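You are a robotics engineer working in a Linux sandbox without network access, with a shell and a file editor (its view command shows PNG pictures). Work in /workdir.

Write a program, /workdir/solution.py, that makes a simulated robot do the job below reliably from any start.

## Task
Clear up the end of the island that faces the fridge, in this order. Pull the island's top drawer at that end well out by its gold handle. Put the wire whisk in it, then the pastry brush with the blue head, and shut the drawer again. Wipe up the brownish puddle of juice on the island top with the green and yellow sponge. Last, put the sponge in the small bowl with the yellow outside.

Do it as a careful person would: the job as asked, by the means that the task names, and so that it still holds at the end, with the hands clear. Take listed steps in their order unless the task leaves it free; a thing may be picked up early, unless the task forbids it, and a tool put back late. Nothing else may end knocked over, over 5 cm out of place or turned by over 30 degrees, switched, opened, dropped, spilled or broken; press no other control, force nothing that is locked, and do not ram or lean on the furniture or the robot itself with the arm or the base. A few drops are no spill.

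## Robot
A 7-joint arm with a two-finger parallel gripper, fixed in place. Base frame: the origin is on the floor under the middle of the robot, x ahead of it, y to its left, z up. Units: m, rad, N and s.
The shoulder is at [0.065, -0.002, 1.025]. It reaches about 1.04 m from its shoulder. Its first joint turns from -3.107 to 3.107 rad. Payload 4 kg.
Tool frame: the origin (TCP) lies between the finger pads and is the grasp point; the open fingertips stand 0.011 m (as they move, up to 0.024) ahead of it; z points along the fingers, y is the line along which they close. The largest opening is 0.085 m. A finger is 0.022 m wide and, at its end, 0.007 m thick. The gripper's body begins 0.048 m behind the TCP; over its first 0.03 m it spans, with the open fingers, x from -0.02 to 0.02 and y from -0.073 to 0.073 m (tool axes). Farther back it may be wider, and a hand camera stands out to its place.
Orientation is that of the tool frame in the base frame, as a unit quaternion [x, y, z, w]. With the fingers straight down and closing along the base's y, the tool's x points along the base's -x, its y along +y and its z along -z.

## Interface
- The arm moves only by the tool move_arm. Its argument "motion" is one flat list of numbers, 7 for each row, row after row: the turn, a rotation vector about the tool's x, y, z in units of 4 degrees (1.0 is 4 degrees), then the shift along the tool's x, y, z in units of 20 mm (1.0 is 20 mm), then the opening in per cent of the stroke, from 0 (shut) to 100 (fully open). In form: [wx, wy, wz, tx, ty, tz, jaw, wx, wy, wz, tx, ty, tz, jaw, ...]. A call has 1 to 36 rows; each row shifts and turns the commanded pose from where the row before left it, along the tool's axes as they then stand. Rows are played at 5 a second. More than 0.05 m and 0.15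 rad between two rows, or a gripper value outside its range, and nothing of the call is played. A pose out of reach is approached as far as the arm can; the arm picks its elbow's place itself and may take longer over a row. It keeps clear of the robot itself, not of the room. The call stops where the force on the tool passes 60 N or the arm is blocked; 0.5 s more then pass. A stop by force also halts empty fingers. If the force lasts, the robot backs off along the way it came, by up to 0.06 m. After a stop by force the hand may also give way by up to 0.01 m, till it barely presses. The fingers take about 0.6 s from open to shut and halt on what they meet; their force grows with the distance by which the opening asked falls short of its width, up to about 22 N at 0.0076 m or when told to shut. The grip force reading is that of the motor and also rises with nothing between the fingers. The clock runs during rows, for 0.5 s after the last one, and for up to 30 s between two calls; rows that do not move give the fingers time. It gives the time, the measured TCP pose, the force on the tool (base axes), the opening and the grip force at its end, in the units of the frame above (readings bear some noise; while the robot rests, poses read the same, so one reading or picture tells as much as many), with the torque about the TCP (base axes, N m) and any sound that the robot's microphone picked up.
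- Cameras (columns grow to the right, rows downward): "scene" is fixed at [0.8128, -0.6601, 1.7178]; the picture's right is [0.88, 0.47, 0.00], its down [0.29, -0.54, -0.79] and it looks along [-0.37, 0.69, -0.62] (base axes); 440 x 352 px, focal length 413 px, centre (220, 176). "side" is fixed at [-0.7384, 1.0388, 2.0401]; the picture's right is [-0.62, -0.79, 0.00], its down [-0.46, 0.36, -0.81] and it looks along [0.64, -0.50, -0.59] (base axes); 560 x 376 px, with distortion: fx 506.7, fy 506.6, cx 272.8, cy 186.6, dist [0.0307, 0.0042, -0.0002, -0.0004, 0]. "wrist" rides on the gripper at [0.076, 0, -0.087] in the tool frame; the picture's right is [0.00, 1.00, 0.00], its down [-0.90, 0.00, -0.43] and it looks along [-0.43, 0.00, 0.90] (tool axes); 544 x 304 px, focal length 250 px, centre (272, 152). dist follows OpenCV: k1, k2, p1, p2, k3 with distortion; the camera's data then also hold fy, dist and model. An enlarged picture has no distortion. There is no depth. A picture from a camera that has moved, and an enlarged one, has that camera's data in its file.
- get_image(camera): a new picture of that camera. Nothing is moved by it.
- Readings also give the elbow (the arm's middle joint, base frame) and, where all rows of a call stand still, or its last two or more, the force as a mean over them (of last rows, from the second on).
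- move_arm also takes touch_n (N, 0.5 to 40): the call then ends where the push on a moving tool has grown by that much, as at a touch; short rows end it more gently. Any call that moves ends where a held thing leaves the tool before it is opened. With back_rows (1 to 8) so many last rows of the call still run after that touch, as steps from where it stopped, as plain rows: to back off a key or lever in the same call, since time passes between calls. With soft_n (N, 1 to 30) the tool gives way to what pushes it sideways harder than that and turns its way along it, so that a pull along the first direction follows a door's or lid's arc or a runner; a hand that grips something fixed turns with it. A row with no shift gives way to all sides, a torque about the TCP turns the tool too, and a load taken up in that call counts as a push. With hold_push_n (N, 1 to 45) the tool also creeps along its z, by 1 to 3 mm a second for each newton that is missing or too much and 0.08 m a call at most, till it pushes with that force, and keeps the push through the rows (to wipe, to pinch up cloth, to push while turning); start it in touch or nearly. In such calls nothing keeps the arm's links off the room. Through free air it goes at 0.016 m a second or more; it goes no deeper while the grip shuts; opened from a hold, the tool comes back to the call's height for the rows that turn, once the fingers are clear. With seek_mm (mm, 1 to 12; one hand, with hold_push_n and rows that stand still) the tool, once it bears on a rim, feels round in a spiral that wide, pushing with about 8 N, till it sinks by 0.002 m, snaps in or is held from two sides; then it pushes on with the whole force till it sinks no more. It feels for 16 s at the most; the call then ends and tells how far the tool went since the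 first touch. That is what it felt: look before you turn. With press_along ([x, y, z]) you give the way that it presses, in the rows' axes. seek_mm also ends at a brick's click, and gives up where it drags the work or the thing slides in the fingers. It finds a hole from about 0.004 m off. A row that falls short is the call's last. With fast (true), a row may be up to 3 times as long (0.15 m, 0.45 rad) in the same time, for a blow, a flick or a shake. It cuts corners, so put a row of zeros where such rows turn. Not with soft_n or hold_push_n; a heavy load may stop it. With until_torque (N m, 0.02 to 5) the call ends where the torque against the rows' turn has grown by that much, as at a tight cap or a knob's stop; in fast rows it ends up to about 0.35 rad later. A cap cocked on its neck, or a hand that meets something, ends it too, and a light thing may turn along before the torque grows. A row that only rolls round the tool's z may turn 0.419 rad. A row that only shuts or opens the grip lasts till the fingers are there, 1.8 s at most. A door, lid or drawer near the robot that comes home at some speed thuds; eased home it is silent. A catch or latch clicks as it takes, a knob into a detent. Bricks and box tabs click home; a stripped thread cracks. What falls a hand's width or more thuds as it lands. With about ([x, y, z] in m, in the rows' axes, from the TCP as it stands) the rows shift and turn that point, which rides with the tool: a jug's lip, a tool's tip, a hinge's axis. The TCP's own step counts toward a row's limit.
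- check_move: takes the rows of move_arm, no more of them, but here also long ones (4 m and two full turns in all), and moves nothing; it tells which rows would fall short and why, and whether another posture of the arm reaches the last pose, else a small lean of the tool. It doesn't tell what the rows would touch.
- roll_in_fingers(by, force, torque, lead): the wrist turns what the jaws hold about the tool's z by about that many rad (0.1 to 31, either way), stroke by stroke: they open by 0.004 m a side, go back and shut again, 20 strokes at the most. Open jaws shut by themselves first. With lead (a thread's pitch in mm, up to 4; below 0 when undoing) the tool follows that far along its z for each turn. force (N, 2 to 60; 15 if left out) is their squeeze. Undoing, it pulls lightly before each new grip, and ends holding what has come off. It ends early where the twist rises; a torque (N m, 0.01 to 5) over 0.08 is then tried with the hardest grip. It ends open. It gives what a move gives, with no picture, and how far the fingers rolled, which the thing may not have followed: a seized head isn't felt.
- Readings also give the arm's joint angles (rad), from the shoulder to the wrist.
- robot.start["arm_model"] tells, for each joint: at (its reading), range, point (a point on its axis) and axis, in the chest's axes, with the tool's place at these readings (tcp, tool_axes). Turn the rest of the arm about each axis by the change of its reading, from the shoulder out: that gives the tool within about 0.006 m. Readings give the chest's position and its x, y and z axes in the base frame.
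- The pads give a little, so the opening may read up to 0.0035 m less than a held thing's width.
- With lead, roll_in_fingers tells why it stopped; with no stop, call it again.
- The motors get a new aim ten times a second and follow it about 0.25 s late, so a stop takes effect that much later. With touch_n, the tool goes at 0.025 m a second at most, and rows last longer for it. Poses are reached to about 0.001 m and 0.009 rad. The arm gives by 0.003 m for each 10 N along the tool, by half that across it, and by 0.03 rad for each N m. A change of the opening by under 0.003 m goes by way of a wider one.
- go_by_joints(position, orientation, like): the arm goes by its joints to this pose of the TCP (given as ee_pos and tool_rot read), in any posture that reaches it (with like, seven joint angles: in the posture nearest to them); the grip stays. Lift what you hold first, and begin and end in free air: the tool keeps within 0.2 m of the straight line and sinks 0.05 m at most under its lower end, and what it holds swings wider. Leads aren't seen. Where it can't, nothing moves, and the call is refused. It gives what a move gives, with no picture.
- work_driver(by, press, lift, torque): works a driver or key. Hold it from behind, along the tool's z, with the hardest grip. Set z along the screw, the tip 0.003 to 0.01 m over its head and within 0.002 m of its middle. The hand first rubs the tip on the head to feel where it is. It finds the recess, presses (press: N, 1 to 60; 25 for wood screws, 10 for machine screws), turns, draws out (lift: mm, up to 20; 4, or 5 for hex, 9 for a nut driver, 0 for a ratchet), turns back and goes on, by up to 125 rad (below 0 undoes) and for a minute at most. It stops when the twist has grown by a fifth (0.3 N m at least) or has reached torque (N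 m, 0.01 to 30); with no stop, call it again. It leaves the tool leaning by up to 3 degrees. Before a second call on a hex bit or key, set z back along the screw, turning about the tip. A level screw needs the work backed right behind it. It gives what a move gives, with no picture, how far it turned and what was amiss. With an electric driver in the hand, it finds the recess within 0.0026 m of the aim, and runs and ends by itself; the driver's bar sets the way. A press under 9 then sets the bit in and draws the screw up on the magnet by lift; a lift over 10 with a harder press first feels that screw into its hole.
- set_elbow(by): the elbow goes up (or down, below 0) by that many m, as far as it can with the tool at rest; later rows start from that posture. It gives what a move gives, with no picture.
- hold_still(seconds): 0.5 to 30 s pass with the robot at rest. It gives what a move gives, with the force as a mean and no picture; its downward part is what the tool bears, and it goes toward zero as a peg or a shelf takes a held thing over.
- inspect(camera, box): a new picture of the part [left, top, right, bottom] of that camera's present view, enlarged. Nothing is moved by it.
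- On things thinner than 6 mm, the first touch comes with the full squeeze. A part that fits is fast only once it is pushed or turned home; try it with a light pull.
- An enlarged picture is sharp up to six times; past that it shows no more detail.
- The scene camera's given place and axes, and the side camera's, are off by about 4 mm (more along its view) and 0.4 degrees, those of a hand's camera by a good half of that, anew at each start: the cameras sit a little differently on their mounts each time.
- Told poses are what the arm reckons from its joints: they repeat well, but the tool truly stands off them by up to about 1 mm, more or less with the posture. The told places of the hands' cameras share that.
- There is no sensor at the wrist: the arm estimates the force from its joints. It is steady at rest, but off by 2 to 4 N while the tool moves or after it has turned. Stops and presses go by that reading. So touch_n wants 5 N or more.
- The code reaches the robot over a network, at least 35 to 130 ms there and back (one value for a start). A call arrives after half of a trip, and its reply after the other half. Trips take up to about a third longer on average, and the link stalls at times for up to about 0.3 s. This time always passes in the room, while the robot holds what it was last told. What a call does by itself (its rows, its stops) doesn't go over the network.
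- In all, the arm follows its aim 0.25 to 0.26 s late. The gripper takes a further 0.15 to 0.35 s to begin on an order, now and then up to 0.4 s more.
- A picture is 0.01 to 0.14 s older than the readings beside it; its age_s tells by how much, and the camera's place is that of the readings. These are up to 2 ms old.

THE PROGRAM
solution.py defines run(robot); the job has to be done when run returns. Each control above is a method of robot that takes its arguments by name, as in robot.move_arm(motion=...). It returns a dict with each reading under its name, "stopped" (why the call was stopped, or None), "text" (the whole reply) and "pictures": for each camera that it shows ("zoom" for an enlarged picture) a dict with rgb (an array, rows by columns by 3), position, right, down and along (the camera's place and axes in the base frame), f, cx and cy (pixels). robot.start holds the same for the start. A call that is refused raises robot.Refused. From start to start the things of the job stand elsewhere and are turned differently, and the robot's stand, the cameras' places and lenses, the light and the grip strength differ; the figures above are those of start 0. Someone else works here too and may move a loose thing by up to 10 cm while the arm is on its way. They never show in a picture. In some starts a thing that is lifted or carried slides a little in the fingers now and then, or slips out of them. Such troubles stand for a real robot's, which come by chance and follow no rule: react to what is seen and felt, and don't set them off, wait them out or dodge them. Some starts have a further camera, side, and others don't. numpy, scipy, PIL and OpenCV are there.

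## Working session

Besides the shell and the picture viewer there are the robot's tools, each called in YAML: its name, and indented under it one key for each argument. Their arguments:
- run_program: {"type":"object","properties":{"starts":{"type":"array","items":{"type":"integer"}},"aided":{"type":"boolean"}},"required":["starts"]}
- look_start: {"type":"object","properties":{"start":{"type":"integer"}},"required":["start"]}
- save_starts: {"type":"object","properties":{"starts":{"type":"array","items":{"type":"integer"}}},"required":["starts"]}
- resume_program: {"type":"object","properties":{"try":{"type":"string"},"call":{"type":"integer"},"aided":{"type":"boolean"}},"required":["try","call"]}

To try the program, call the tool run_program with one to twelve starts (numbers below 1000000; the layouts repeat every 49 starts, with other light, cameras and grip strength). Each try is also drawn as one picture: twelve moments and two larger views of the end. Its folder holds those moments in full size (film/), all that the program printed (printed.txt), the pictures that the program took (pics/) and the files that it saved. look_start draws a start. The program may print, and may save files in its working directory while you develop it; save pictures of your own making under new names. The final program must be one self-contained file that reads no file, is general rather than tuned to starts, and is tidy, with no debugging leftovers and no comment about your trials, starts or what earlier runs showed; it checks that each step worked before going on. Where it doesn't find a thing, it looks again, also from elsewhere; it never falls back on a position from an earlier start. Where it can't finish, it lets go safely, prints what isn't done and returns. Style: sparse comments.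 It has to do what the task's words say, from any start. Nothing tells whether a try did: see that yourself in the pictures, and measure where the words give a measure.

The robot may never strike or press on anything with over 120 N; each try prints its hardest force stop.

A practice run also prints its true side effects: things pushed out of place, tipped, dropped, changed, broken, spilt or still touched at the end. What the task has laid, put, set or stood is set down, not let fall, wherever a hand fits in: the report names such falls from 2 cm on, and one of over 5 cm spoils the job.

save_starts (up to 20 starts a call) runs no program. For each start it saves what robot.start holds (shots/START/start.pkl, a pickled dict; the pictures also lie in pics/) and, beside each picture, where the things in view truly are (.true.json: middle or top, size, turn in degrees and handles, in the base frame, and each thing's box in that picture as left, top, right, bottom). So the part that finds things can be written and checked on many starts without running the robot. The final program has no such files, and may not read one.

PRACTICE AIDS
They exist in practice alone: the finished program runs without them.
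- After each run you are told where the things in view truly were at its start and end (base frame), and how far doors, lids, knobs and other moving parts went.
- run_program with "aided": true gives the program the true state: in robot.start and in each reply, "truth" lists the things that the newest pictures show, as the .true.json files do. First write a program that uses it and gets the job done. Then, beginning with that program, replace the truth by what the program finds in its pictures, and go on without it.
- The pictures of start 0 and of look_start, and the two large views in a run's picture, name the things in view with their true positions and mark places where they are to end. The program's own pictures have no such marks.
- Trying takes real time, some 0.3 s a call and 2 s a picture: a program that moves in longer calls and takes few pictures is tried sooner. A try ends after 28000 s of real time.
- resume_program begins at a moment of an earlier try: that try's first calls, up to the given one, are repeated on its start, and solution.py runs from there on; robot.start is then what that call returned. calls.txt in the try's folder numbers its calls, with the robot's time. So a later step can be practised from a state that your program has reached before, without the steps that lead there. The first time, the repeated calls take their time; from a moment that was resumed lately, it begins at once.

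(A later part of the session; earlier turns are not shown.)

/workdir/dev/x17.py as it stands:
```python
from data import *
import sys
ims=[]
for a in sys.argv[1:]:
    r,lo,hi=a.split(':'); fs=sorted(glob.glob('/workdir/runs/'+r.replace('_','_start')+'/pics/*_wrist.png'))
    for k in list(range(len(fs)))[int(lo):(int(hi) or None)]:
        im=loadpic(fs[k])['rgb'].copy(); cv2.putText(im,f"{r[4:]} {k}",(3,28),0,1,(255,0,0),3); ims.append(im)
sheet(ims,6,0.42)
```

View /workdir/dev/v1.png

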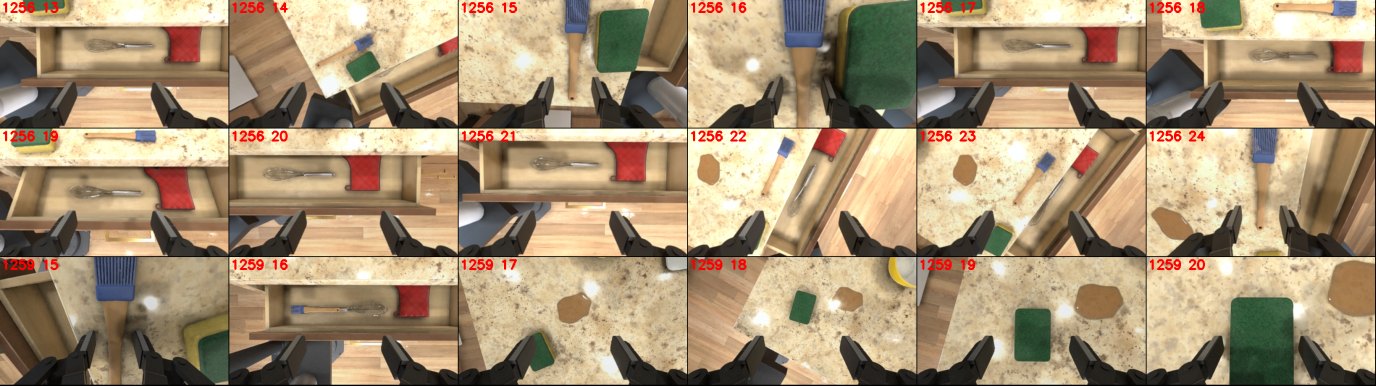

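View /workdir/dev/v2.png

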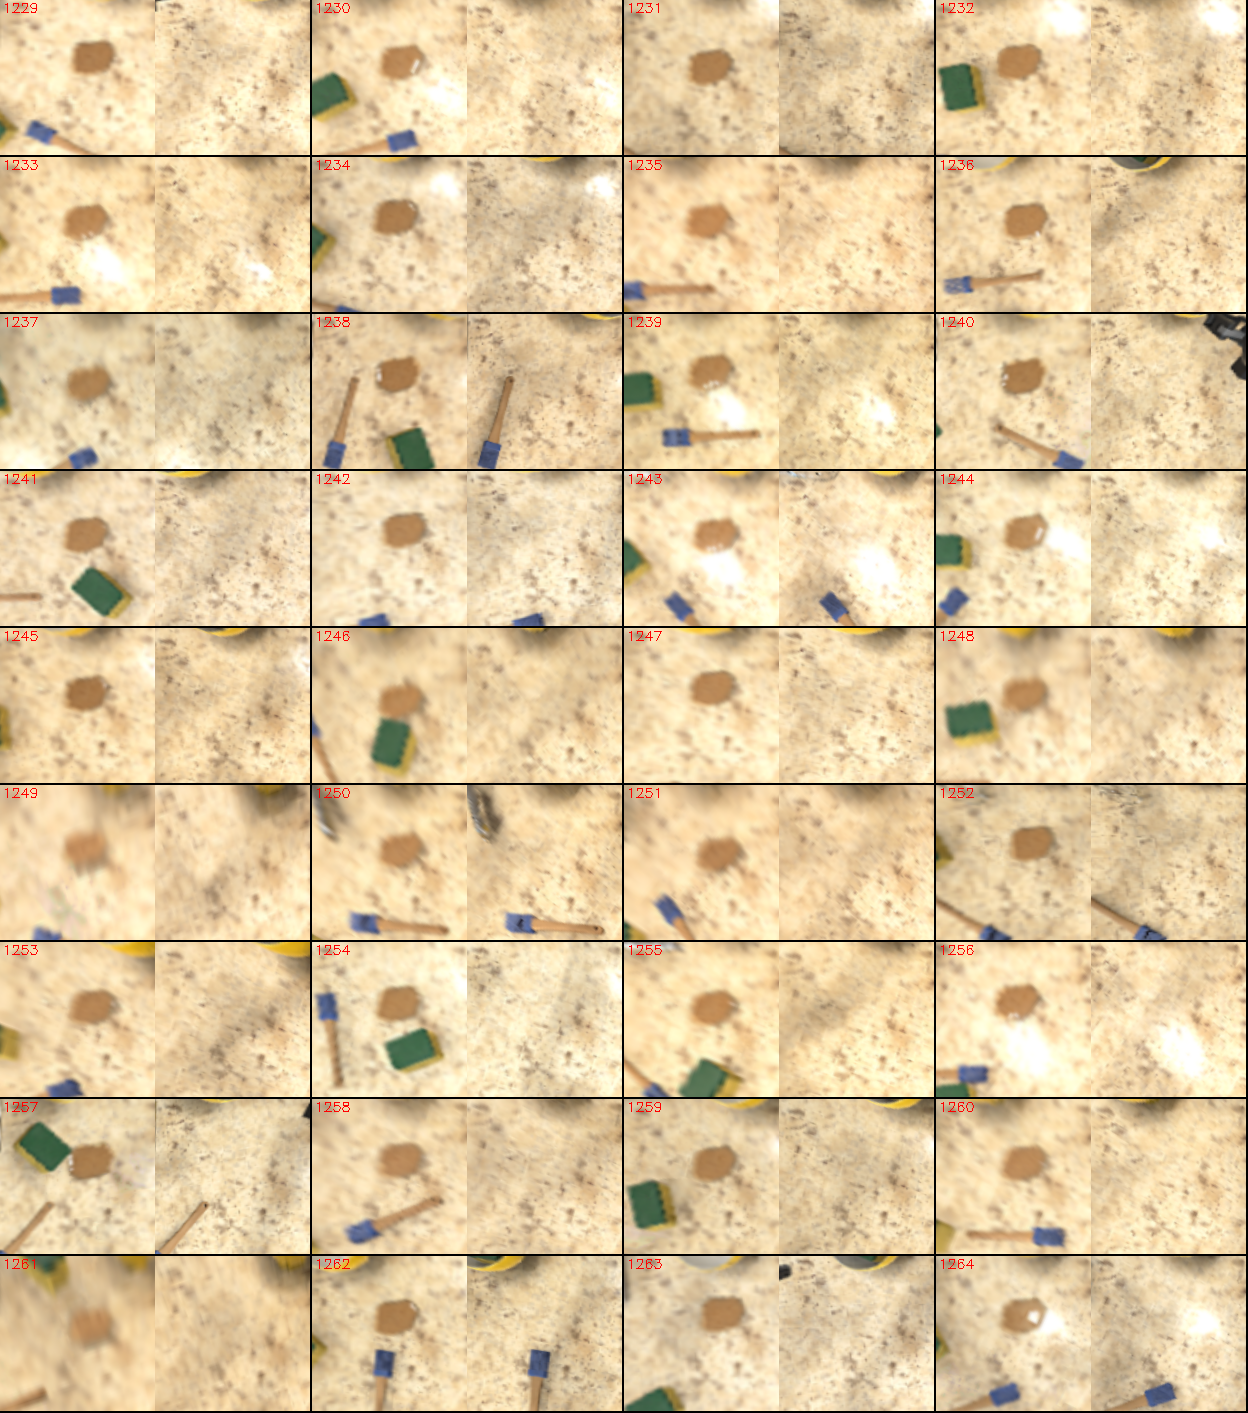

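run_program:
  starts: [1265,1266,1267,1268,1269,1270,1271,1272,1273,1274,1275,1276]

```text
start 1265: the program ran to its end; ended at 396 s after 194 calls; force stops 0; side effects: none; picture: runs/071_start1265/film.png
truly, at the start (base frame, m): left top drawer middle [0.652, 0.274, 0.766], slid to 0.0 (shut 0.0, open 0.46); whisk middle [0.53, 0.639, 0.937], turned 49.0 degrees; pastry brush middle [0.445, 0.302, 0.916], turned -142.0 degrees; sponge middle [0.347, 0.446, 0.926]; cereal bowl middle [0.707, 0.594, 0.944], turned -45.0 degrees
truly, at the end (base frame, m): left top drawer middle [0.652, 0.274, 0.766], slid to 0.0 (shut 0.0, open 0.46); whisk middle [0.55, 0.285, 0.769], turned 138.0 degrees; pastry brush middle [0.581, 0.204, 0.748], turned 136.0 degrees; sponge middle [0.707, 0.598, 0.95]; cereal bowl middle [0.707, 0.594, 0.944], turned -45.0 degrees; apple middle [0.797, 0.816, 0.955], turned -45.0 degrees; serving bowl middle [0.827, 0.799, 0.96], turned -45.0 degrees; lemon middle [0.969, 0.474, 0.938], turned -45.0 degrees; orange middle [0.865, 0.791, 0.956], turned -6.0 degrees; water jug middle [1.004, 0.623, 1.015], turned -105.0 degrees
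truly, parts that move: left top drawer slides from 0 (shut) to 460 (open) mm: 0 at the start, 0 to 181.7 on the way, 0 at the end; kitchen scale tare button slides from 0 (shut) to 2 (open) mm: -0 at the start, -0 to -0 on the way, -0 at the end; right pantry door turns from 0 (shut) to 105 (open) degrees: 0 at the start, 0 to 0 on the way, 0 at the end; left pantry door turns from 0 (shut) to 95 (open) degrees: 0 at the start, 0 to 0 on the way, 0 at the end; dial turns from 0 (shut) to 355 (open) degrees: 0 at the start, 0 to 0 on the way, 0 at the end
Trying again: the brush slipped out.
Trying again: the brush slipped out.
Trying again: the brush slipped out.
All done.

start 1266: the program ran to its end; ended at 331 s after 146 calls; force stops 0; side effects: none; picture: runs/071_start1266/film.png
truly, at the start (base frame, m): left top drawer middle [0.654, -0.268, 0.766], slid to 0.0 (shut 0.0, open 0.46); whisk middle [0.87, 0.08, 0.937], turned 0.0 degrees; pastry brush middle [0.523, 0.058, 0.916], turned -56.0 degrees; sponge middle [0.804, -0.017, 0.926]; cereal bowl middle [0.874, -0.224, 0.944], turned 112.0 degrees
truly, at the end (base frame, m): left top drawer middle [0.654, -0.268, 0.766], slid to 0.0 (shut 0.0, open 0.46); whisk middle [0.652, -0.118, 0.769], turned 90.0 degrees; pastry brush middle [0.557, -0.233, 0.748], turned 91.0 degrees; sponge middle [0.875, -0.225, 0.95]; cereal bowl middle [0.874, -0.224, 0.944], turned 112.0 degrees; lemon middle [1.02, -0.35, 0.938], turned -90.0 degrees; kitchen scale middle [0.87, -0.47, 0.919], turned -90.0 degrees; kitchen scale tare button middle [0.784, -0.525, 0.929], slid to -0.0 (shut 0.0, open 0.002); water jug middle [1.15, -0.27, 1.015], turned -150.0 degrees
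truly, parts that move: left top drawer slides from 0 (shut) to 460 (open) mm: 0 at the start, 0 to 285.5 on the way, 0 at the end; kitchen scale tare button slides from 0 (shut) to 2 (open) mm: -0 at the start, -0 to -0 on the way, -0 at the end; right pantry door turns from 0 (shut) to 105 (open) degrees: 0 at the start, 0 to 0 on the way, 0 at the end; left pantry door turns from 0 (shut) to 95 (open) degrees: 0 at the start, 0 to 0 on the way, 0 at the end; dial turns from 0 (shut) to 355 (open) degrees: 0 at the start, 0 to 0 on the way, 0 at the end
All done.

start 1267: the program ran to its end; ended at 390 s after 181 calls; force stops 0; side effects: sponge was let fall 2 cm into its place; picture: runs/071_start1267/film.png
truly, at the start (base frame, m): left top drawer middle [0.718, 0.554, 0.766], slid to 0.0 (shut 0.0, open 0.46); whisk middle [0.37, 0.77, 0.937], turned 90.0 degrees; pastry brush middle [0.66, 0.436, 0.916], turned 31.0 degrees; sponge middle [0.376, 0.551, 0.926]; cereal bowl middle [0.623, 0.793, 0.944], turned 81.0 degrees
truly, at the end (base frame, m): left top drawer middle [0.718, 0.554, 0.766], slid to -0.0 (shut 0.0, open 0.46); whisk middle [0.611, 0.701, 0.756], turned 2.0 degrees; pastry brush middle [0.584, 0.65, 0.748], turned 1.0 degrees; sponge middle [0.628, 0.798, 0.951]; cereal bowl middle [0.623, 0.793, 0.944], turned 81.0 degrees; lemon middle [0.8, 0.92, 0.938], turned 0.0 degrees; apple middle [0.437, 1.041, 0.955], turned 0.0 degrees; serving bowl middle [0.47, 1.05, 0.96], turned 0.0 degrees; orange middle [0.503, 1.071, 0.956], turned 39.0 degrees; water jug middle [0.72, 1.05, 1.015], turned -60.0 degrees; kitchen scale middle [0.92, 0.77, 0.919], turned 0.0 degrees
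truly, parts that move: left top drawer slides from 0 (shut) to 460 (open) mm: 0 at the start, 0 to 401.3 on the way, -0 at the end; left pantry door turns from 0 (shut) to 95 (open) degrees: 0 at the start, 0 to 0 on the way, 0 at the end; right pantry door turns from 0 (shut) to 105 (open) degrees: 0 at the start, 0 to 0 on the way, 0 at the end; kitchen scale tare button slides from 0 (shut) to 2 (open) mm: -0 at the start, -0 to -0 on the way, -0 at the end; dial turns from 0 (shut) to 355 (open) degrees: 0 at the start, 0 to 0 on the way, 0 at the end
Trying again: the whisk slipped out.
Trying again: the arm finds no way there.
Trying again: the arm finds no way there.
Trying again: the sponge is not seen in the bowl.
All done.

start 1268: the program ran to its end; ended at 305 s after 140 calls; force stops 0; side effects: none; picture: runs/071_start1268/film.png
truly, at the start (base frame, m): left top drawer middle [0.518, 0.604, 0.766], slid to 0.0 (shut 0.0, open 0.46); whisk middle [0.17, 0.82, 0.937], turned 90.0 degrees; pastry brush middle [0.342, 0.49, 0.916], turned -67.0 degrees; sponge middle [0.161, 0.593, 0.926]; cereal bowl middle [0.425, 0.885, 0.944], turned -5.0 degrees
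truly, at the end (base frame, m): left top drawer middle [0.518, 0.604, 0.766], slid to 0.0 (shut 0.0, open 0.46); whisk middle [0.334, 0.518, 0.767], turned 179.0 degrees; pastry brush middle [0.523, 0.506, 0.748], turned 0.0 degrees; sponge middle [0.429, 0.896, 0.953]; cereal bowl middle [0.425, 0.885, 0.944], turned -5.0 degrees; lemon middle [0.6, 0.97, 0.938], turned 0.0 degrees; serving bowl middle [0.27, 1.1, 0.96], turned 0.0 degrees; apple middle [0.237, 1.091, 0.955], turned 0.0 degrees; water jug middle [0.52, 1.1, 1.015], turned -60.0 degrees; orange middle [0.303, 1.121, 0.956], turned 39.0 degrees; kitchen scale middle [0.72, 0.82, 0.919], turned 0.0 degrees; kitchen scale tare button middle [0.775, 0.734, 0.929], slid to -0.0 (shut 0.0, open 0.002)
truly, parts that move: left top drawer slides from 0 (shut) to 460 (open) mm: 0 at the start, 0 to 182.5 on the way, 0 at the end; kitchen scale tare button slides from 0 (shut) to 2 (open) mm: -0 at the start, -0 to -0 on the way, -0 at the end; right pantry door turns from 0 (shut) to 105 (open) degrees: 0 at the start, 0 to 0 on the way, 0 at the end; left pantry door turns from 0 (shut) to 95 (open) degrees: 0 at the start, 0 to 0 on the way, 0 at the end; dial turns from 0 (shut) to 355 (open) degrees: 0 at the start, 0 to 0 on the way, 0 at the end
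All done.

start 1269: the program ran to its end; ended at 299 s after 140 calls; force stops 0; side effects: none; picture: runs/071_start1269/film.png
truly, at the start (base frame, m): left top drawer middle [0.468, 0.654, 0.766], slid to 0.0 (shut 0.0, open 0.46); whisk middle [0.12, 0.87, 0.937], turned 90.0 degrees; pastry brush middle [0.319, 0.506, 0.916], turned -105.0 degrees; sponge middle [0.083, 0.657, 0.926]; cereal bowl middle [0.25, 0.924, 0.944], turned -3.0 degrees
truly, at the end (base frame, m): left top drawer middle [0.468, 0.654, 0.766], slid to 0.0 (shut 0.0, open 0.46); whisk middle [0.321, 0.615, 0.769], turned -178.0 degrees; pastry brush middle [0.37, 0.579, 0.748], turned 0.0 degrees; sponge middle [0.253, 0.936, 0.954]; cereal bowl middle [0.251, 0.924, 0.944], turned -4.0 degrees; apple middle [0.187, 1.141, 0.955], turned 0.0 degrees; serving bowl middle [0.22, 1.15, 0.96], turned 0.0 degrees; orange middle [0.253, 1.171, 0.956], turned 39.0 degrees; lemon middle [0.55, 1.02, 0.938], turned 0.0 degrees
truly, parts that move: left top drawer slides from 0 (shut) to 460 (open) mm: 0 at the start, 0 to 232.5 on the way, 0 at the end; kitchen scale tare button slides from 0 (shut) to 2 (open) mm: -0 at the start, -0 to -0 on the way, -0 at the end; right pantry door turns from 0 (shut) to 105 (open) degrees: 0 at the start, 0 to 0 on the way, 0 at the end; left pantry door turns from 0 (shut) to 95 (open) degrees: 0 at the start, 0 to 0 on the way, 0 at the end
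All done.

start 1270: the program ran to its end; ended at 199 s after 93 calls; force stops 0; side effects: none; picture: runs/071_start1270/film.png
truly, at the start (base frame, m): left top drawer middle [0.318, 0.504, 0.766], slid to 0.0 (shut 0.0, open 0.46); whisk middle [-0.009, 0.655, 0.937], turned -179.0 degrees; pastry brush middle [0.176, 0.345, 0.916], turned -3.0 degrees; sponge middle [0.257, 0.451, 0.926]; cereal bowl middle [0.281, 0.729, 0.944], turned -93.0 degrees
truly, at the end (base frame, m): left top drawer middle [0.318, 0.504, 0.766], slid to 0.0 (shut 0.0, open 0.46); whisk middle [-0.009, 0.655, 0.937], turned -179.0 degrees; pastry brush middle [0.176, 0.345, 0.916], turned -3.0 degrees; sponge middle [0.28, 0.731, 0.95]; cereal bowl middle [0.281, 0.729, 0.944], turned -93.0 degrees; lemon middle [0.4, 0.87, 0.938], turned 0.0 degrees; kitchen scale middle [0.52, 0.72, 0.919], turned 0.0 degrees; kitchen scale tare button middle [0.575, 0.634, 0.929], slid to -0.0 (shut 0.0, open 0.002); water jug middle [0.32, 1.0, 1.015], turned -60.0 degrees; serving bowl middle [0.07, 1.0, 0.96], turned 0.0 degrees
truly, parts that move: left top drawer slides from 0 (shut) to 460 (open) mm: 0 at the start, 0 to 82.5 on the way, 0 at the end; kitchen scale tare button slides from 0 (shut) to 2 (open) mm: -0 at the start, -0 to -0 on the way, -0 at the end; right pantry door turns from 0 (shut) to 105 (open) degrees: 0 at the start, 0 to 0 on the way, 0 at the end; left pantry door turns from 0 (shut) to 95 (open) degrees: 0 at the start, 0 to 0 on the way, 0 at the end; dial turns from 0 (shut) to 355 (open) degrees: 0 at the start, 0 to 0 on the way, 0 at the end; blender speed dial turns from 0 (shut) to 120 (open) degrees: 0 at the start, 0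 to 0 on the way, 0 at the end
Not done: pulling the drawer well out and putting the whisk and the brush in (it meets the robot's pedestal after 0.08 m, too little for the hand)

start 1271: the program ran to its end; ended at 320 s after 146 calls; force stops 0; side effects: sponge was let fall 2 cm into its place; picture: runs/071_start1271/film.png
truly, at the start (base frame, m): left top drawer middle [0.368, 0.654, 0.766], slid to 0.0 (shut 0.0, open 0.46); whisk middle [0.02, 0.87, 0.937], turned 90.0 degrees; pastry brush middle [0.066, 0.506, 0.916], turned -133.0 degrees; sponge middle [0.055, 0.675, 0.926]; cereal bowl middle [0.276, 0.879, 0.944], turned 49.0 degrees
truly, at the end (base frame, m): left top drawer middle [0.368, 0.654, 0.766], slid to 0.0 (shut 0.0, open 0.46); whisk middle [0.217, 0.605, 0.767], turned -178.0 degrees; pastry brush middle [0.329, 0.579, 0.748], turned 179.0 degrees; sponge middle [0.28, 0.881, 0.951]; cereal bowl middle [0.276, 0.879, 0.944], turned 49.0 degrees; lemon middle [0.45, 1.02, 0.938], turned 0.0 degrees; kitchen scale middle [0.57, 0.87, 0.919], turned 0.0 degrees; kitchen scale tare button middle [0.625, 0.784, 0.929], slid to -0.0 (shut 0.0, open 0.002)
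truly, parts that move: left top drawer slides from 0 (shut) to 460 (open) mm: 0 at the start, 0 to 232.5 on the way, 0 at the end; kitchen scale tare button slides from 0 (shut) to 2 (open) mm: -0 at the start, -0 to -0 on the way, -0 at the end; right pantry door turns from 0 (shut) to 105 (open) degrees: 0 at the start, 0 to 0 on the way, 0 at the end; left pantry door turns from 0 (shut) to 95 (open) degrees: 0 at the start, 0 to 0 on the way, 0 at the end; dial turns from 0 (shut) to 355 (open) degrees: 0 at the start, 0 to 0 on the way, 0 at the end
All done.

start 1272: the program ran to its end; ended at 319 s after 146 calls; force stops 0; side effects: none; picture: runs/071_start1272/film.png
truly, at the start (base frame, m): left top drawer middle [0.722, 0.132, 0.766], slid to 0.0 (shut 0.0, open 0.46); whisk middle [0.629, 0.53, 0.937], turned 45.0 degrees; pastry brush middle [0.493, 0.217, 0.916], turned 150.0 degrees; sponge middle [0.463, 0.388, 0.926]; cereal bowl middle [0.785, 0.414, 0.944], turned 111.0 degrees
truly, at the end (base frame, m): left top drawer middle [0.722, 0.132, 0.766], slid to 0.0 (shut 0.0, open 0.46); whisk middle [0.587, 0.158, 0.767], turned 138.0 degrees; pastry brush middle [0.661, 0.063, 0.748], turned -44.0 degrees; sponge middle [0.788, 0.418, 0.951]; cereal bowl middle [0.785, 0.414, 0.944], turned 111.0 degrees; apple middle [0.868, 0.675, 0.955], turned -45.0 degrees; serving bowl middle [0.898, 0.658, 0.96], turned -45.0 degrees; lemon middle [1.039, 0.332, 0.938], turned -45.0 degrees; orange middle [0.936, 0.65, 0.956], turned -6.0 degrees; water jug middle [1.075, 0.481, 1.015], turned -105.0 degrees; kitchen scale middle [1.018, 0.141, 0.919], turned -45.0 degrees
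truly, parts that move: left top drawer slides from 0 (shut) to 460 (open) mm: 0 at the start, 0 to 197.1 on the way, 0 at the end; kitchen scale tare button slides from 0 (shut) to 2 (open) mm: -0 at the start, -0 to -0 on the way, -0 at the end; right pantry door turns from 0 (shut) to 105 (open) degrees: 0 at the start, 0 to 0 on the way, 0 at the end; left pantry door turns from 0 (shut) to 95 (open) degrees: 0 at the start, 0 to 0 on the way, 0 at the end
All done.

start 1273: the program ran to its end; ended at 326 s after 146 calls; force stops 0; side effects: none; picture: runs/071_start1273/film.png
truly, at the start (base frame, m): left top drawer middle [0.568, 0.554, 0.766], slid to 0.0 (shut 0.0, open 0.46); whisk middle [0.185, 0.751, 0.937], turned -77.0 degrees; pastry brush middle [0.355, 0.413, 0.916], turned 88.0 degrees; sponge middle [0.194, 0.4, 0.926]; cereal bowl middle [0.478, 0.775, 0.944], turned 82.0 degrees
truly, at the end (base frame, m): left top drawer middle [0.568, 0.554, 0.766], slid to -0.0 (shut 0.0, open 0.46); whisk middle [0.471, 0.669, 0.769], turned 0.0 degrees; pastry brush middle [0.513, 0.461, 0.748], turned 2.0 degrees; sponge middle [0.481, 0.781, 0.951]; cereal bowl middle [0.478, 0.775, 0.944], turned 82.0 degrees; lemon middle [0.65, 0.92, 0.938], turned 0.0 degrees; kitchen scale middle [0.77, 0.77, 0.919], turned 0.0 degrees; apple middle [0.287, 1.041, 0.955], turned 0.0 degrees; serving bowl middle [0.32, 1.05, 0.96], turned 0.0 degrees
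truly, parts that move: left top drawer slides from 0 (shut) to 460 (open) mm: 0 at the start, 0 to 398.4 on the way, -0 at the end; kitchen scale tare button slides from 0 (shut) to 2 (open) mm: -0 at the start, -0 to -0 on the way, -0 at the end; right pantry door turns from 0 (shut) to 105 (open) degrees: 0 at the start, 0 to 0 on the way, 0 at the end; left pantry door turns from 0 (shut) to 95 (open) degrees: 0 at the start, 0 to 0 on the way, 0 at the end; dial turns from 0 (shut) to 355 (open) degrees: 0 at the start, 0 to 0 on the way, 0 at the end
Trying again: the brush slipped out.
All done.

start 1274: the program ran to its end; ended at 174 s after 86 calls; force stops 0; side effects: none; picture: runs/071_start1274/film.png
truly, at the start (base frame, m): left top drawer middle [0.581, 0.132, 0.766], slid to 0.0 (shut 0.0, open 0.46); whisk middle [0.462, 0.532, 0.937], turned -112.0 degrees; pastry brush middle [0.235, 0.259, 0.916], turned -33.0 degrees; sponge middle [0.342, 0.342, 0.926]; cereal bowl middle [0.697, 0.376, 0.944], turned 57.0 degrees
truly, at the end (base frame, m): left top drawer middle [0.581, 0.132, 0.766], slid to 0.0 (shut 0.0, open 0.46); whisk middle [0.462, 0.532, 0.937], turned -112.0 degrees; pastry brush middle [0.235, 0.259, 0.916], turned -33.0 degrees; sponge middle [0.699, 0.376, 0.95]; cereal bowl middle [0.697, 0.376, 0.944], turned 57.0 degrees; lemon middle [0.898, 0.332, 0.938], turned -45.0 degrees; water jug middle [0.933, 0.481, 1.015], turned -105.0 degrees; kitchen scale middle [0.877, 0.141, 0.919], turned -45.0 degrees; serving bowl middle [0.757, 0.658, 0.96], turned -45.0 degrees; apple middle [0.727, 0.675, 0.955], turned -45.0 degrees; orange middle [0.795, 0.65, 0.956], turned -6.0 degrees; kitchen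 scale tare button middle [0.855, 0.042, 0.929], slid to -0.0 (shut 0.0, open 0.002)
truly, parts that move: left top drawer slides from 0 (shut) to 460 (open) mm: 0 at the start, 0 to 31.8 on the way, 0 at the end; kitchen scale tare button slides from 0 (shut) to 2 (open) mm: -0 at the start, -0 to -0 on the way, -0 at the end; right pantry door turns from 0 (shut) to 105 (open) degrees: 0 at the start, 0 to 0 on the way, 0 at the end; left pantry door turns from 0 (shut) to 95 (open) degrees: 0 at the start, 0 to 0 on the way, 0 at the end; dial turns from 0 (shut) to 355 (open) degrees: 0 at the start, 0 to 0 on the way, 0 at the end
Not done: pulling the drawer well out and putting the whisk and the brush in (it meets the robot's pedestal after 0.03 m, too little for the hand)

start 1275: the program ran to its end; ended at 174 s after 76 calls; force stops 0; side effects: none; picture: runs/071_start1275/film.png
truly, at the start (base frame, m): left top drawer middle [0.418, 0.504, 0.766], slid to 0.0 (shut 0.0, open 0.46); whisk middle [0.082, 0.695, 0.937], turned -55.0 degrees; pastry brush middle [0.257, 0.393, 0.916], turned 114.0 degrees; sponge middle [0.057, 0.497, 0.926]; cereal bowl middle [0.304, 0.761, 0.944], turned -31.0 degrees
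truly, at the end (base frame, m): left top drawer middle [0.418, 0.504, 0.766], slid to 0.0 (shut 0.0, open 0.46); whisk middle [0.082, 0.695, 0.937], turned -55.0 degrees; pastry brush middle [0.257, 0.393, 0.916], turned 114.0 degrees; sponge middle [0.305, 0.761, 0.95]; cereal bowl middle [0.304, 0.761, 0.944], turned -31.0 degrees; lemon middle [0.5, 0.87, 0.938], turned 0.0 degrees; water jug middle [0.42, 1.0, 1.015], turned -60.0 degrees; serving bowl middle [0.17, 1.0, 0.96], turned 0.0 degrees; apple middle [0.137, 0.991, 0.955], turned 0.0 degrees; orange middle [0.203, 1.021, 0.956], turned 39.0 degrees; kitchen scale middle [0.62, 0.72, 0.919], turned 0.0 degrees
truly, parts that move: left top drawer slides from 0 (shut) to 460 (open) mm: 0 at the start, 0 to 82.5 on the way, 0 at the end; kitchen scale tare button slides from 0 (shut) to 2 (open) mm: -0 at the start, -0 to -0 on the way, -0 at the end; left pantry door turns from 0 (shut) to 95 (open) degrees: 0 at the start, 0 to 0 on the way, 0 at the end; right pantry door turns from 0 (shut) to 105 (open) degrees: 0 at the start, 0 to 0 on the way, 0 at the end; dial turns from 0 (shut) to 355 (open) degrees: 0 at the start, 0 to 0 on the way, 0 at the end
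Not done: pulling the drawer well out and putting the whisk and the brush in (it meets the robot's pedestal after 0.08 m, too little for the hand)

start 1276: the program ran to its end; ended at 303 s after 128 calls; force stops 0; side effects: none; picture: runs/071_start1276/film.png
truly, at the start (base frame, m): left top drawer middle [0.468, 0.554, 0.766], slid to 0.0 (shut 0.0, open 0.46); whisk middle [0.136, 0.741, 0.937], turned 71.0 degrees; pastry brush middle [0.291, 0.414, 0.916], turned 92.0 degrees; sponge middle [0.154, 0.508, 0.926]; cereal bowl middle [0.392, 0.76, 0.944], turned -173.0 degrees
truly, at the end (base frame, m): left top drawer middle [0.468, 0.554, 0.766], slid to 0.0 (shut 0.0, open 0.46); whisk middle [0.475, 0.523, 0.769], turned 71.0 degrees; pastry brush middle [0.391, 0.489, 0.748], turned 102.0 degrees; sponge middle [0.393, 0.764, 0.951]; cereal bowl middle [0.392, 0.76, 0.944], turned -173.0 degrees; lemon middle [0.55, 0.92, 0.938], turned 0.0 degrees; kitchen scale middle [0.67, 0.77, 0.919], turned 0.0 degrees; water jug middle [0.47, 1.05, 1.015], turned -60.0 degrees; kitchen scale tare button middle [0.725, 0.684, 0.929], slid to -0.0 (shut 0.0, open 0.002); serving bowl middle [0.22, 1.05, 0.96], turned 0.0 degrees; apple middle [0.187, 1.041, 0.955], turned 0.0 degrees
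truly, parts that move: left top drawer slides from 0 (shut) to 460 (open) mm: 0 at the start, 0 to 132.5 on the way, 0 at the end; kitchen scale tare button slides from 0 (shut) to 2 (open) mm: -0 at the start, -0 to -0 on the way, -0 at the end; right pantry door turns from 0 (shut) to 105 (open) degrees: 0 at the start, 0 to 0 on the way, 0 at the end; left pantry door turns from 0 (shut) to 95 (open) degrees: 0 at the start, 0 to 0 on the way, 0 at the end; dial turns from 0 (shut) to 355 (open) degrees: 0 at the start, 0 to 0 on the way, 0 at the end
All done.
```

```bash
cd /workdir/dev; python3 x17.py 071_1267:8:0; cp v.png v1.png; python3 x17.py 071_1265:13:37 071_1273:13:25; cp v.png v2.png; sed -n 1500,1670p ../solution.py
```

```text
    def take_sponge(self):
        if not self.hold:
            self.take(SPONGE, self.ways_with_sponge)
            self.carry([(self.arm.p + 0.025 * UP, self.arm.rot)], step=0.015)

    def best_of(self, plans):
        """Of plans (way, cost, ...), the best that the arm can go from where it is."""
        ranked = self.arm.rank([plan[0] for plan in plans], [plan[1] for plan in plans], self.surroundings(), stay=True)
        if not ranked:
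            raise NoWay("the arm finds no way there")
        return plans[ranked[0][1]]

    def skim(self, pose):
        """A low way for the held thing to this pose, and its cost."""
        here = (self.arm.p, self.arm.rot)
        way, rise = self.clear_over(self.hold, [here, *between(here, pose, 3)])
        turning = Rotation.from_matrix(here[1].T @ pose[1]).magnitude()
        return way + [pose], 10 * rise + 0.2 * turning + np.linalg.norm(pose[0] - here[0])

    def scrub(self, juice, depth):
        """Draw the sponge broadside to and fro over the points, in overlapping lanes."""
        hold, centre, plans = self.hold, at_height(juice.mean(0), self.island.top), []
        for yaw, overrun in itertools.product(range(-90, 91, 30), (0.015, 0.0)):
            axes, corners = self.facing(hold, centre, yaw), []
            x, y, _ = ((juice - centre) @ axes).T
            spread = max(np.ptp(x) - 0.05, 0)
            lanes = (x.min() + x.max() + np.linspace(-spread, spread, int(np.ceil(spread / 0.05)) + 1)) / 2
            for k, lane in enumerate(lanes):
                ys = y[np.abs(x - lane) < max(0.04, np.abs(x - lane).min() + 0.001)]
                corners += [(lane, end, -depth) for end in (ys.min() - overrun, ys.max() + overrun)[::(-1) ** k]]
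            strokes = [hold.pose(centre + axes @ corner, axes) for corner in corners]
            room = min(Balls(hold.with_hand(), *a).room(self.neighbours(SPONGE), b[0] - a[0])
                       for a, b in zip(strokes, strokes[1:]))
            way, cost = self.skim((strokes[0][0] + 0.02 * UP, strokes[0][1]))
            cost += 100 * max(0, 0.015 - room) - 30 * overrun
            plans.append((way + strokes[:2] + strokes[-2:], cost, way, strokes))
        _, _, way, strokes = self.best_of(plans)
        self.carry(way)
        self.carry(strokes + [(strokes[-1][0] + 0.025 * UP, strokes[-1][1])], step=0.012)

    def peeks(self, place):
        """Pictures of a place past the held sponge, from one side after another."""
        hold, stands = self.hold, [(-0.05, 0.14, 0.065), (-0.05, -0.14, 0.065), (-0.13, 0.0, 0.09)]
        while stands:
            plans = []
            for stand, yaw, tip in itertools.product(stands, (-45, 0, 45), (0, 15, 30)):
                axes, tilt = self.facing(hold, place, yaw), turn(np.cross(place - self.arm.chain.shoulder, UP), tip)
                aside = lying(level(axes @ hold.rot[:, 0])) @ stand
                way, cost = self.skim(hold.pose(place + tilt @ aside, tilt @ axes))
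                if Balls(hold.with_hand(), *way[-2]).room(self.surroundings()[:1]) > 0.015:
                    plans.append((way[:-1], cost + 10 * stand[2] + tip / 40, stand))
            try:
                way, _, stand = self.best_of(plans)
            except NoWay:
                return
            stands.remove(stand)
            self.carry(way)
            yield self.picture()

    def juice_left(self, before):
        """Points that are still brown, but for the stone's own specks."""
        grid, centre = before.grid, at_height(self.puddle.mean(0), self.island.top)
        from_puddle = spatial.cKDTree(self.puddle).query(grid.points)[0]
        specks = morph(before.juice() & (from_puddle > 0.004), cv2.MORPH_DILATE, 5)
        unseen, left = from_puddle < 0.045, np.zeros(grid.x.shape, bool)
        for view in self.peeks(centre):
            flat = Map(view, self.island, 0.001, grid.step, centre, 0.16)
            left |= flat.juice() & unseen
            unseen &= flat.glare() | ~flat.seen
            if unseen[from_puddle < 0.02].mean() < 0.08:
                break
        if unseen[from_puddle < 0.002].mean() > 0.6:
            return self.puddle
        drops = blobs(morph(left & ~specks, cv2.MORPH_OPEN, 3), 20)
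        return grid.points[np.any(drops, 0)] if drops else None

    def note_puddle(self, view):
        """Keeps the largest outline, since glare hides parts of it. Gives the view if it shows the puddle."""
        puddle = find_puddle(view, self.island)
        if puddle is not None and (self.puddle is None or len(puddle) > len(self.puddle)):
            self.puddle = puddle
        return None if puddle is None else view

    def wipe(self):
        view = self.search(self.note_puddle, None if self.puddle is None else self.puddle.mean(0), 0.3)
        if self.puddle is None:
            raise Missing("the puddle was not found")
        before, juice = Map(view or self.views[-1], self.island, 0.001, 0.0015, self.puddle.mean(0), 0.16), self.puddle

        def one_round():
            self.take_sponge()
            self.scrub(juice, depth)
            return self.juice_left(before)

        for depth in (0.0, 0.001, 0.002, 0.003):
            juice = self.persist(one_round)
            if juice is None:
                return
        raise Trouble("some juice is left")

    def sponge_in_bowl(self):
        view = self.search(lambda view: view if self.follow_bowl(view) else None, self.bowl)
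        if view is None:
            raise Missing("the bowl is not where it was")
        flat = Map(view, self.island, 0.055, 0.002, self.bowl, 0.2)
        off_centre = np.hypot(flat.grid.x, flat.grid.y)
        return any((off_centre[blob] < BOWL_RADIUS).mean() > 0.8
                   for blob in blobs(morph(flat.sponginess() & flat.seen, cv2.MORPH_OPEN, 7), 400))

    def bowl_gone(self):
        """Tells whether the bowl has left its place under the hand. A washed-out picture shows no rim from so near."""
        if Map(self.views[-1], self.island, 0.0, 0.01).washed_out:
            return False
        rims = find_rims(self.picture(), self.island, self.bowl, 0.2, least=0.06)
        return all(np.linalg.norm(rim.place - self.bowl) > 0.02 for rim in rims)

    def lay_in_bowl(self):
        arm, hand_free = self.arm, not self.hold
        if hand_free and self.sponge_in_bowl():
            return
        self.take_sponge()
        if not any(self.follow_bowl(view) for view in self.peeks(self.bowl + BOWL_HEIGHT * UP)) and not hand_free:
            raise Trouble("the bowl is not seen past the sponge")
        way, _ = self.best_of(list(self.ways_into_bowl(self.hold, (arm.p, arm.rot))))
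        (over, rot), (down, _) = way[-2:]
        self.carry(way[:-1])
        arm.move(down, rot, step=0.005, touch_n=6)
        if arm.p[2] < down[2] + 0.02 and not self.bowl_gone():
            roomy = Balls(hand_balls(0.08), arm.p, rot).room(self.neighbours(SPONGE)) > 0.004
            arm.grip(0.08 if roomy else 0.07)
            self.note_release()
            # Leaning fingers that rise straight up can take the sponge along.
            arm.move(arm.p + 0.008 * UP - 0.045 * rot[:, 2], rot, step=0.01)
        arm.move(at_height(arm.p, over[2] + 0.01), rot, step=0.015)
        if self.hold or not self.sponge_in_bowl():
            raise Trouble("the sponge is not seen in the bowl")

    def put_sponge_away(self):
        if self.bowl is None:
            raise Missing("the yellow bowl was not found")
        self.persist(self.lay_in_bowl)


def run(robot):
    job, undone = Job(robot), []

    def step(name, action, *arguments):
        try:
            action(*arguments)
            return True
        except (Trouble, robot.Refused) as trouble:
            undone.append(f"{name} ({trouble})")
            job.let_go()
            return False

    if step("the whole job", job.survey):
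        if step("pulling the drawer well out and putting the whisk and the brush in", job.open_drawer):
            for thing in (WHISK, BRUSH):
                step(f"putting the {thing.name} in the drawer", job.stow, thing)
        if job.drawer and job.drawer.out > 0.003:
            step("shutting the drawer", job.shut_drawer)
        step("wiping up the juice", job.wipe)
        step("putting the sponge in the bowl", job.put_sponge_away)
    print("Not done: " + "; ".join(undone) if undone else "All done.")
```

View /workdir/dev/v1.png

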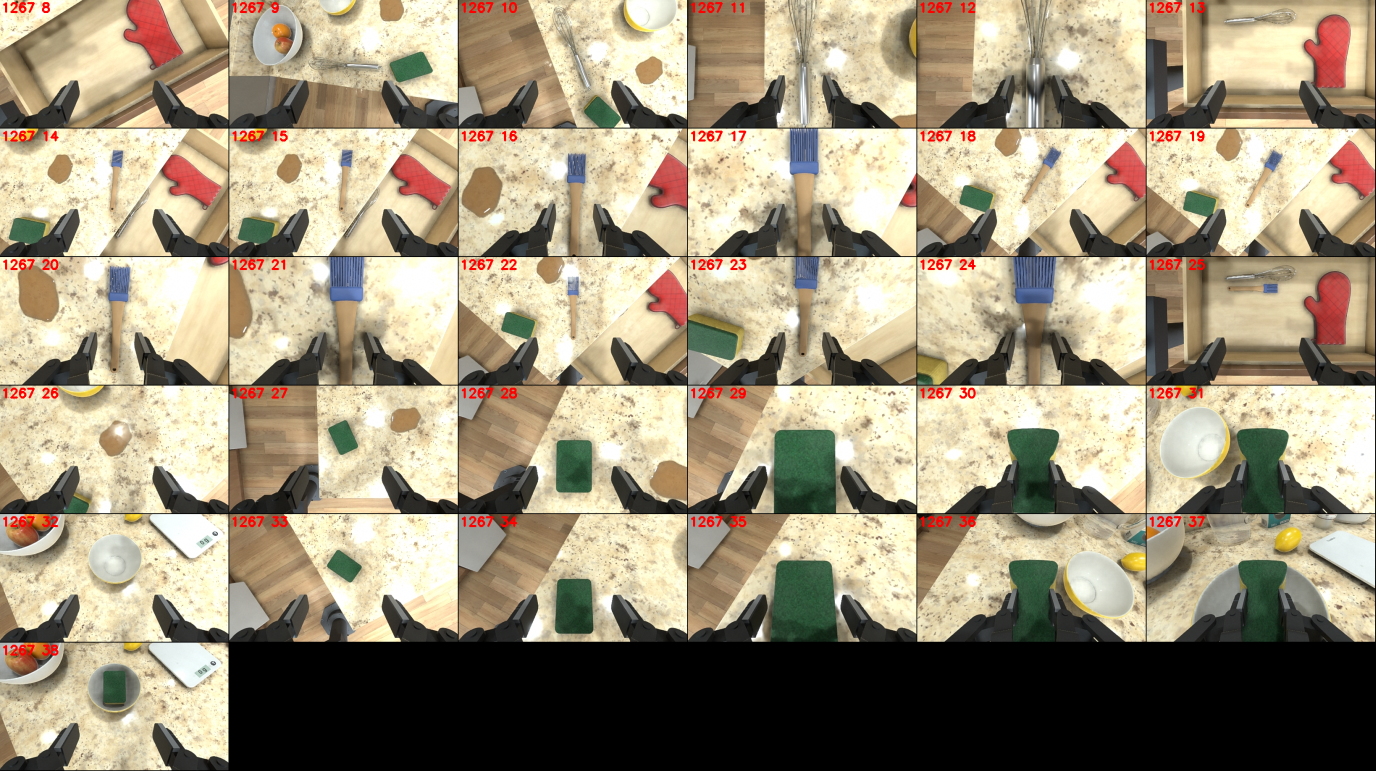

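View /workdir/dev/v2.png

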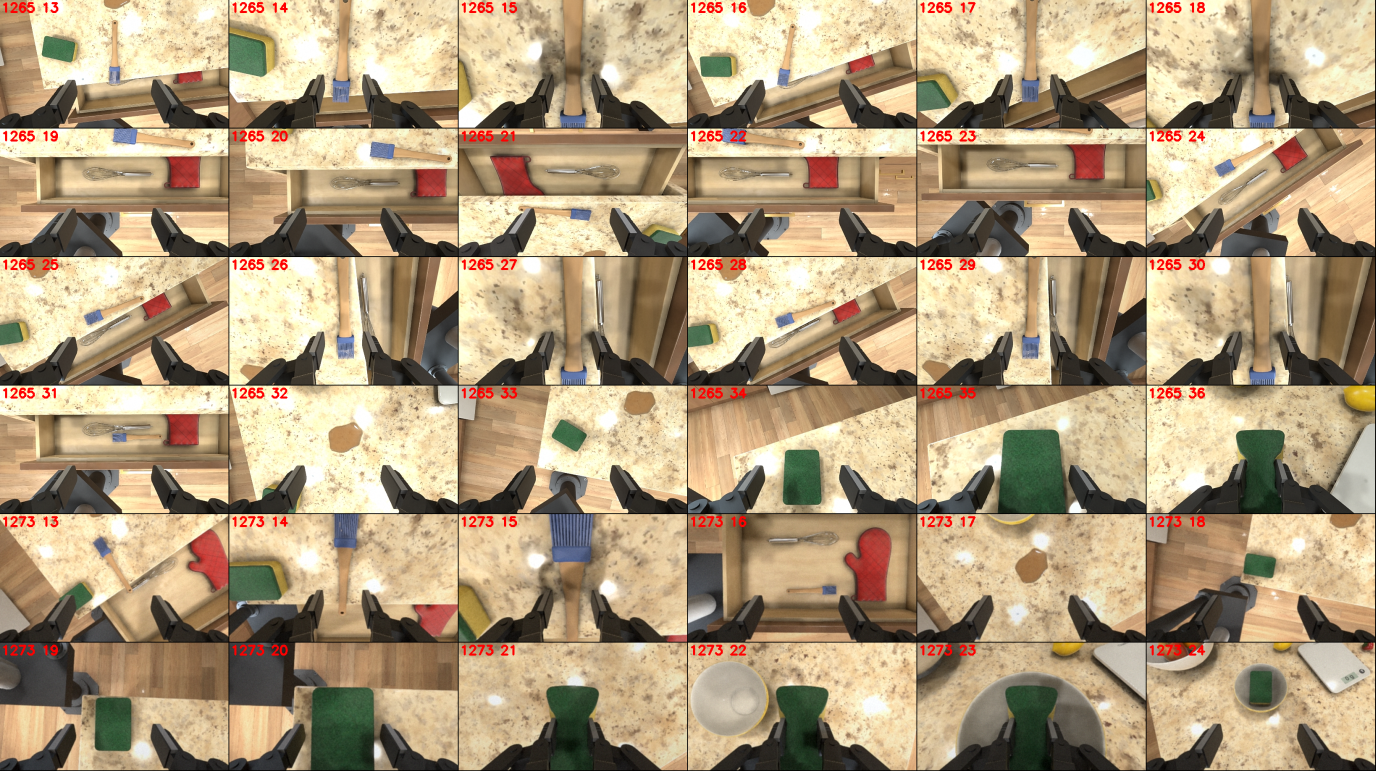

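```bash
cd /workdir/runs; grep -l "slipped" */printed.txt | while read f; do echo "$(dirname $f): $(grep -c slipped $f) $(grep slipped $f | sed 's/.*the \(.*\) slipped.*/\1/' | tr '\n' ' ')"; done; echo; sed -n 58,82p 071_start1267/calls.txt | tr '\n' ';'; echo; sed -n 80,110p 071_start1273/calls.txt | tr '\n' ';'; cat ../dev/mk.sh; ls ../dev
```

```text
054_start1146: 1 brush 
054_start1149: 1 brush 
056_start1174: 1 whisk 
062_start1209: 1 whisk 
063_start1209: 1 brush 
065_start1222: 1 sponge 
068_start1236: 1 whisk 
068_start1237: 1 brush 
069_start1251: 1 whisk 
070_start1256: 1 brush 
071_start1265: 3 brush brush brush 
071_start1267: 1 whisk 
071_start1273: 1 brush 

58 146.6 s move_arm;59 146.7 s get_image;60 148.5 s move_arm;61 150.2 s move_arm;62 154.8 s move_arm;63 161.0 s move_arm;64 163.0 s move_arm;65 163.8 s move_arm;66 166.3 s move_arm;67 168.6 s move_arm;68 168.7 s get_image;69 173.2 s move_arm;70 174.7 s go_by_joints;71 174.8 s get_image;72 177.4 s move_arm;73 177.6 s get_image;74 181.0 s move_arm;75 181.3 s get_image;76 182.4 s move_arm;77 184.6 s move_arm;78 184.7 s get_image;79 187.4 s move_arm;80 188.5 s move_arm;81 191.5 s move_arm;82 193.4 s move_arm;
80 185.0 s go_by_joints;81 185.1 s get_image;82 189.2 s move_arm;83 191.0 s go_by_joints;84 191.1 s get_image;85 192.1 s move_arm;86 194.5 s move_arm;87 194.6 s get_image;88 196.8 s move_arm;89 197.7 s move_arm;90 203.6 s move_arm;91 205.6 s move_arm;92 206.6 s move_arm;93 207.6 s move_arm;94 211.4 s move_arm;95 211.5 s get_image;96 214.7 s move_arm;97 216.4 s go_by_joints;98 217.8 s move_arm;99 218.7 s move_arm;100 220.7 s move_arm;101 222.2 s move_arm;102 230.0 s move_arm;103 237.7 s move_arm;104 239.3 s move_arm;105 242.7 s move_arm;106 244.1 s move_arm;107 245.0 s move_arm;108 247.8 s move_arm;109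 249.6 s go_by_joints;110 253.2 s move_arm;#!/bin/sh
cd /workdir/dev
if [ -z "$1" ]; then cat src/[a-y]_*.py > ../solution.py
elif [ "$1" = full ]; then cat src/[a-z]_*.py rfull.py $2 > ../solution.py
else (cat src/[a-z]_*.py rbase.py $2; echo "STEPS=[globals().get('x_'+s,s) for s in '$1'.split()]") > ../solution.py; fi
python3 -m py_compile ../solution.py && rm -rf ../__pycache__
cal.pkl
common.py
data.py
e1.py
e2.py
e3.py
e4.py
e5.py
e6.py
e7.py
e8.py
e9.py
ed.py
final_v5.py
final_v6.py
final_v7.py
final_v8.py
final_v9.py
kin0.py
lg.sh
lib0.py
m_scene.png
m_side.png
m_wrist.png
mc.out
mc.py
mc2.py
mc3.py
mk.sh
mont.py
mos.py
p.out
pud.py
pud2.png
pv.py
r1.py
rbase.py
rfull.py
src
src_v1
src_v2
src_v3
src_v4
src_v5
src_v6
src_v7
src_v8
src_v9
t10.py
t11.py
t12.py
t13.py
t14.py
t15.py
t16.py
t17.py
t18.py
t19.py
t2.py
t20.py
t21.py
t22.py
t23.py
t24.py
t25.py
t26.py
t27.py
t28.py
t29.py
t3.py
t30.py
t31.py
t32.py
t33.py
t34.py
t35.py
t36.py
t37.py
t38.py
t39.py
t4.py
t40.py
t41.py
t42.py
t43.py
t44.py
t45.py
t46.py
t47.py
t48.py
t49.py
t5.py
t50.py
t51.py
t6.py
t7.py
t8.py
t9.py
tab.py
tb.sh
tr.py
uv.py
v.png
v1.png
v2.png
wv.py
x1.py
x10.py
x11.py
x12.py
x13.py
x14.py
x15.py
x16.py
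x17.py
x2.py
x3.py
x4.py
x5.py
x6.py
x7.py
x8.py
x9.py
```

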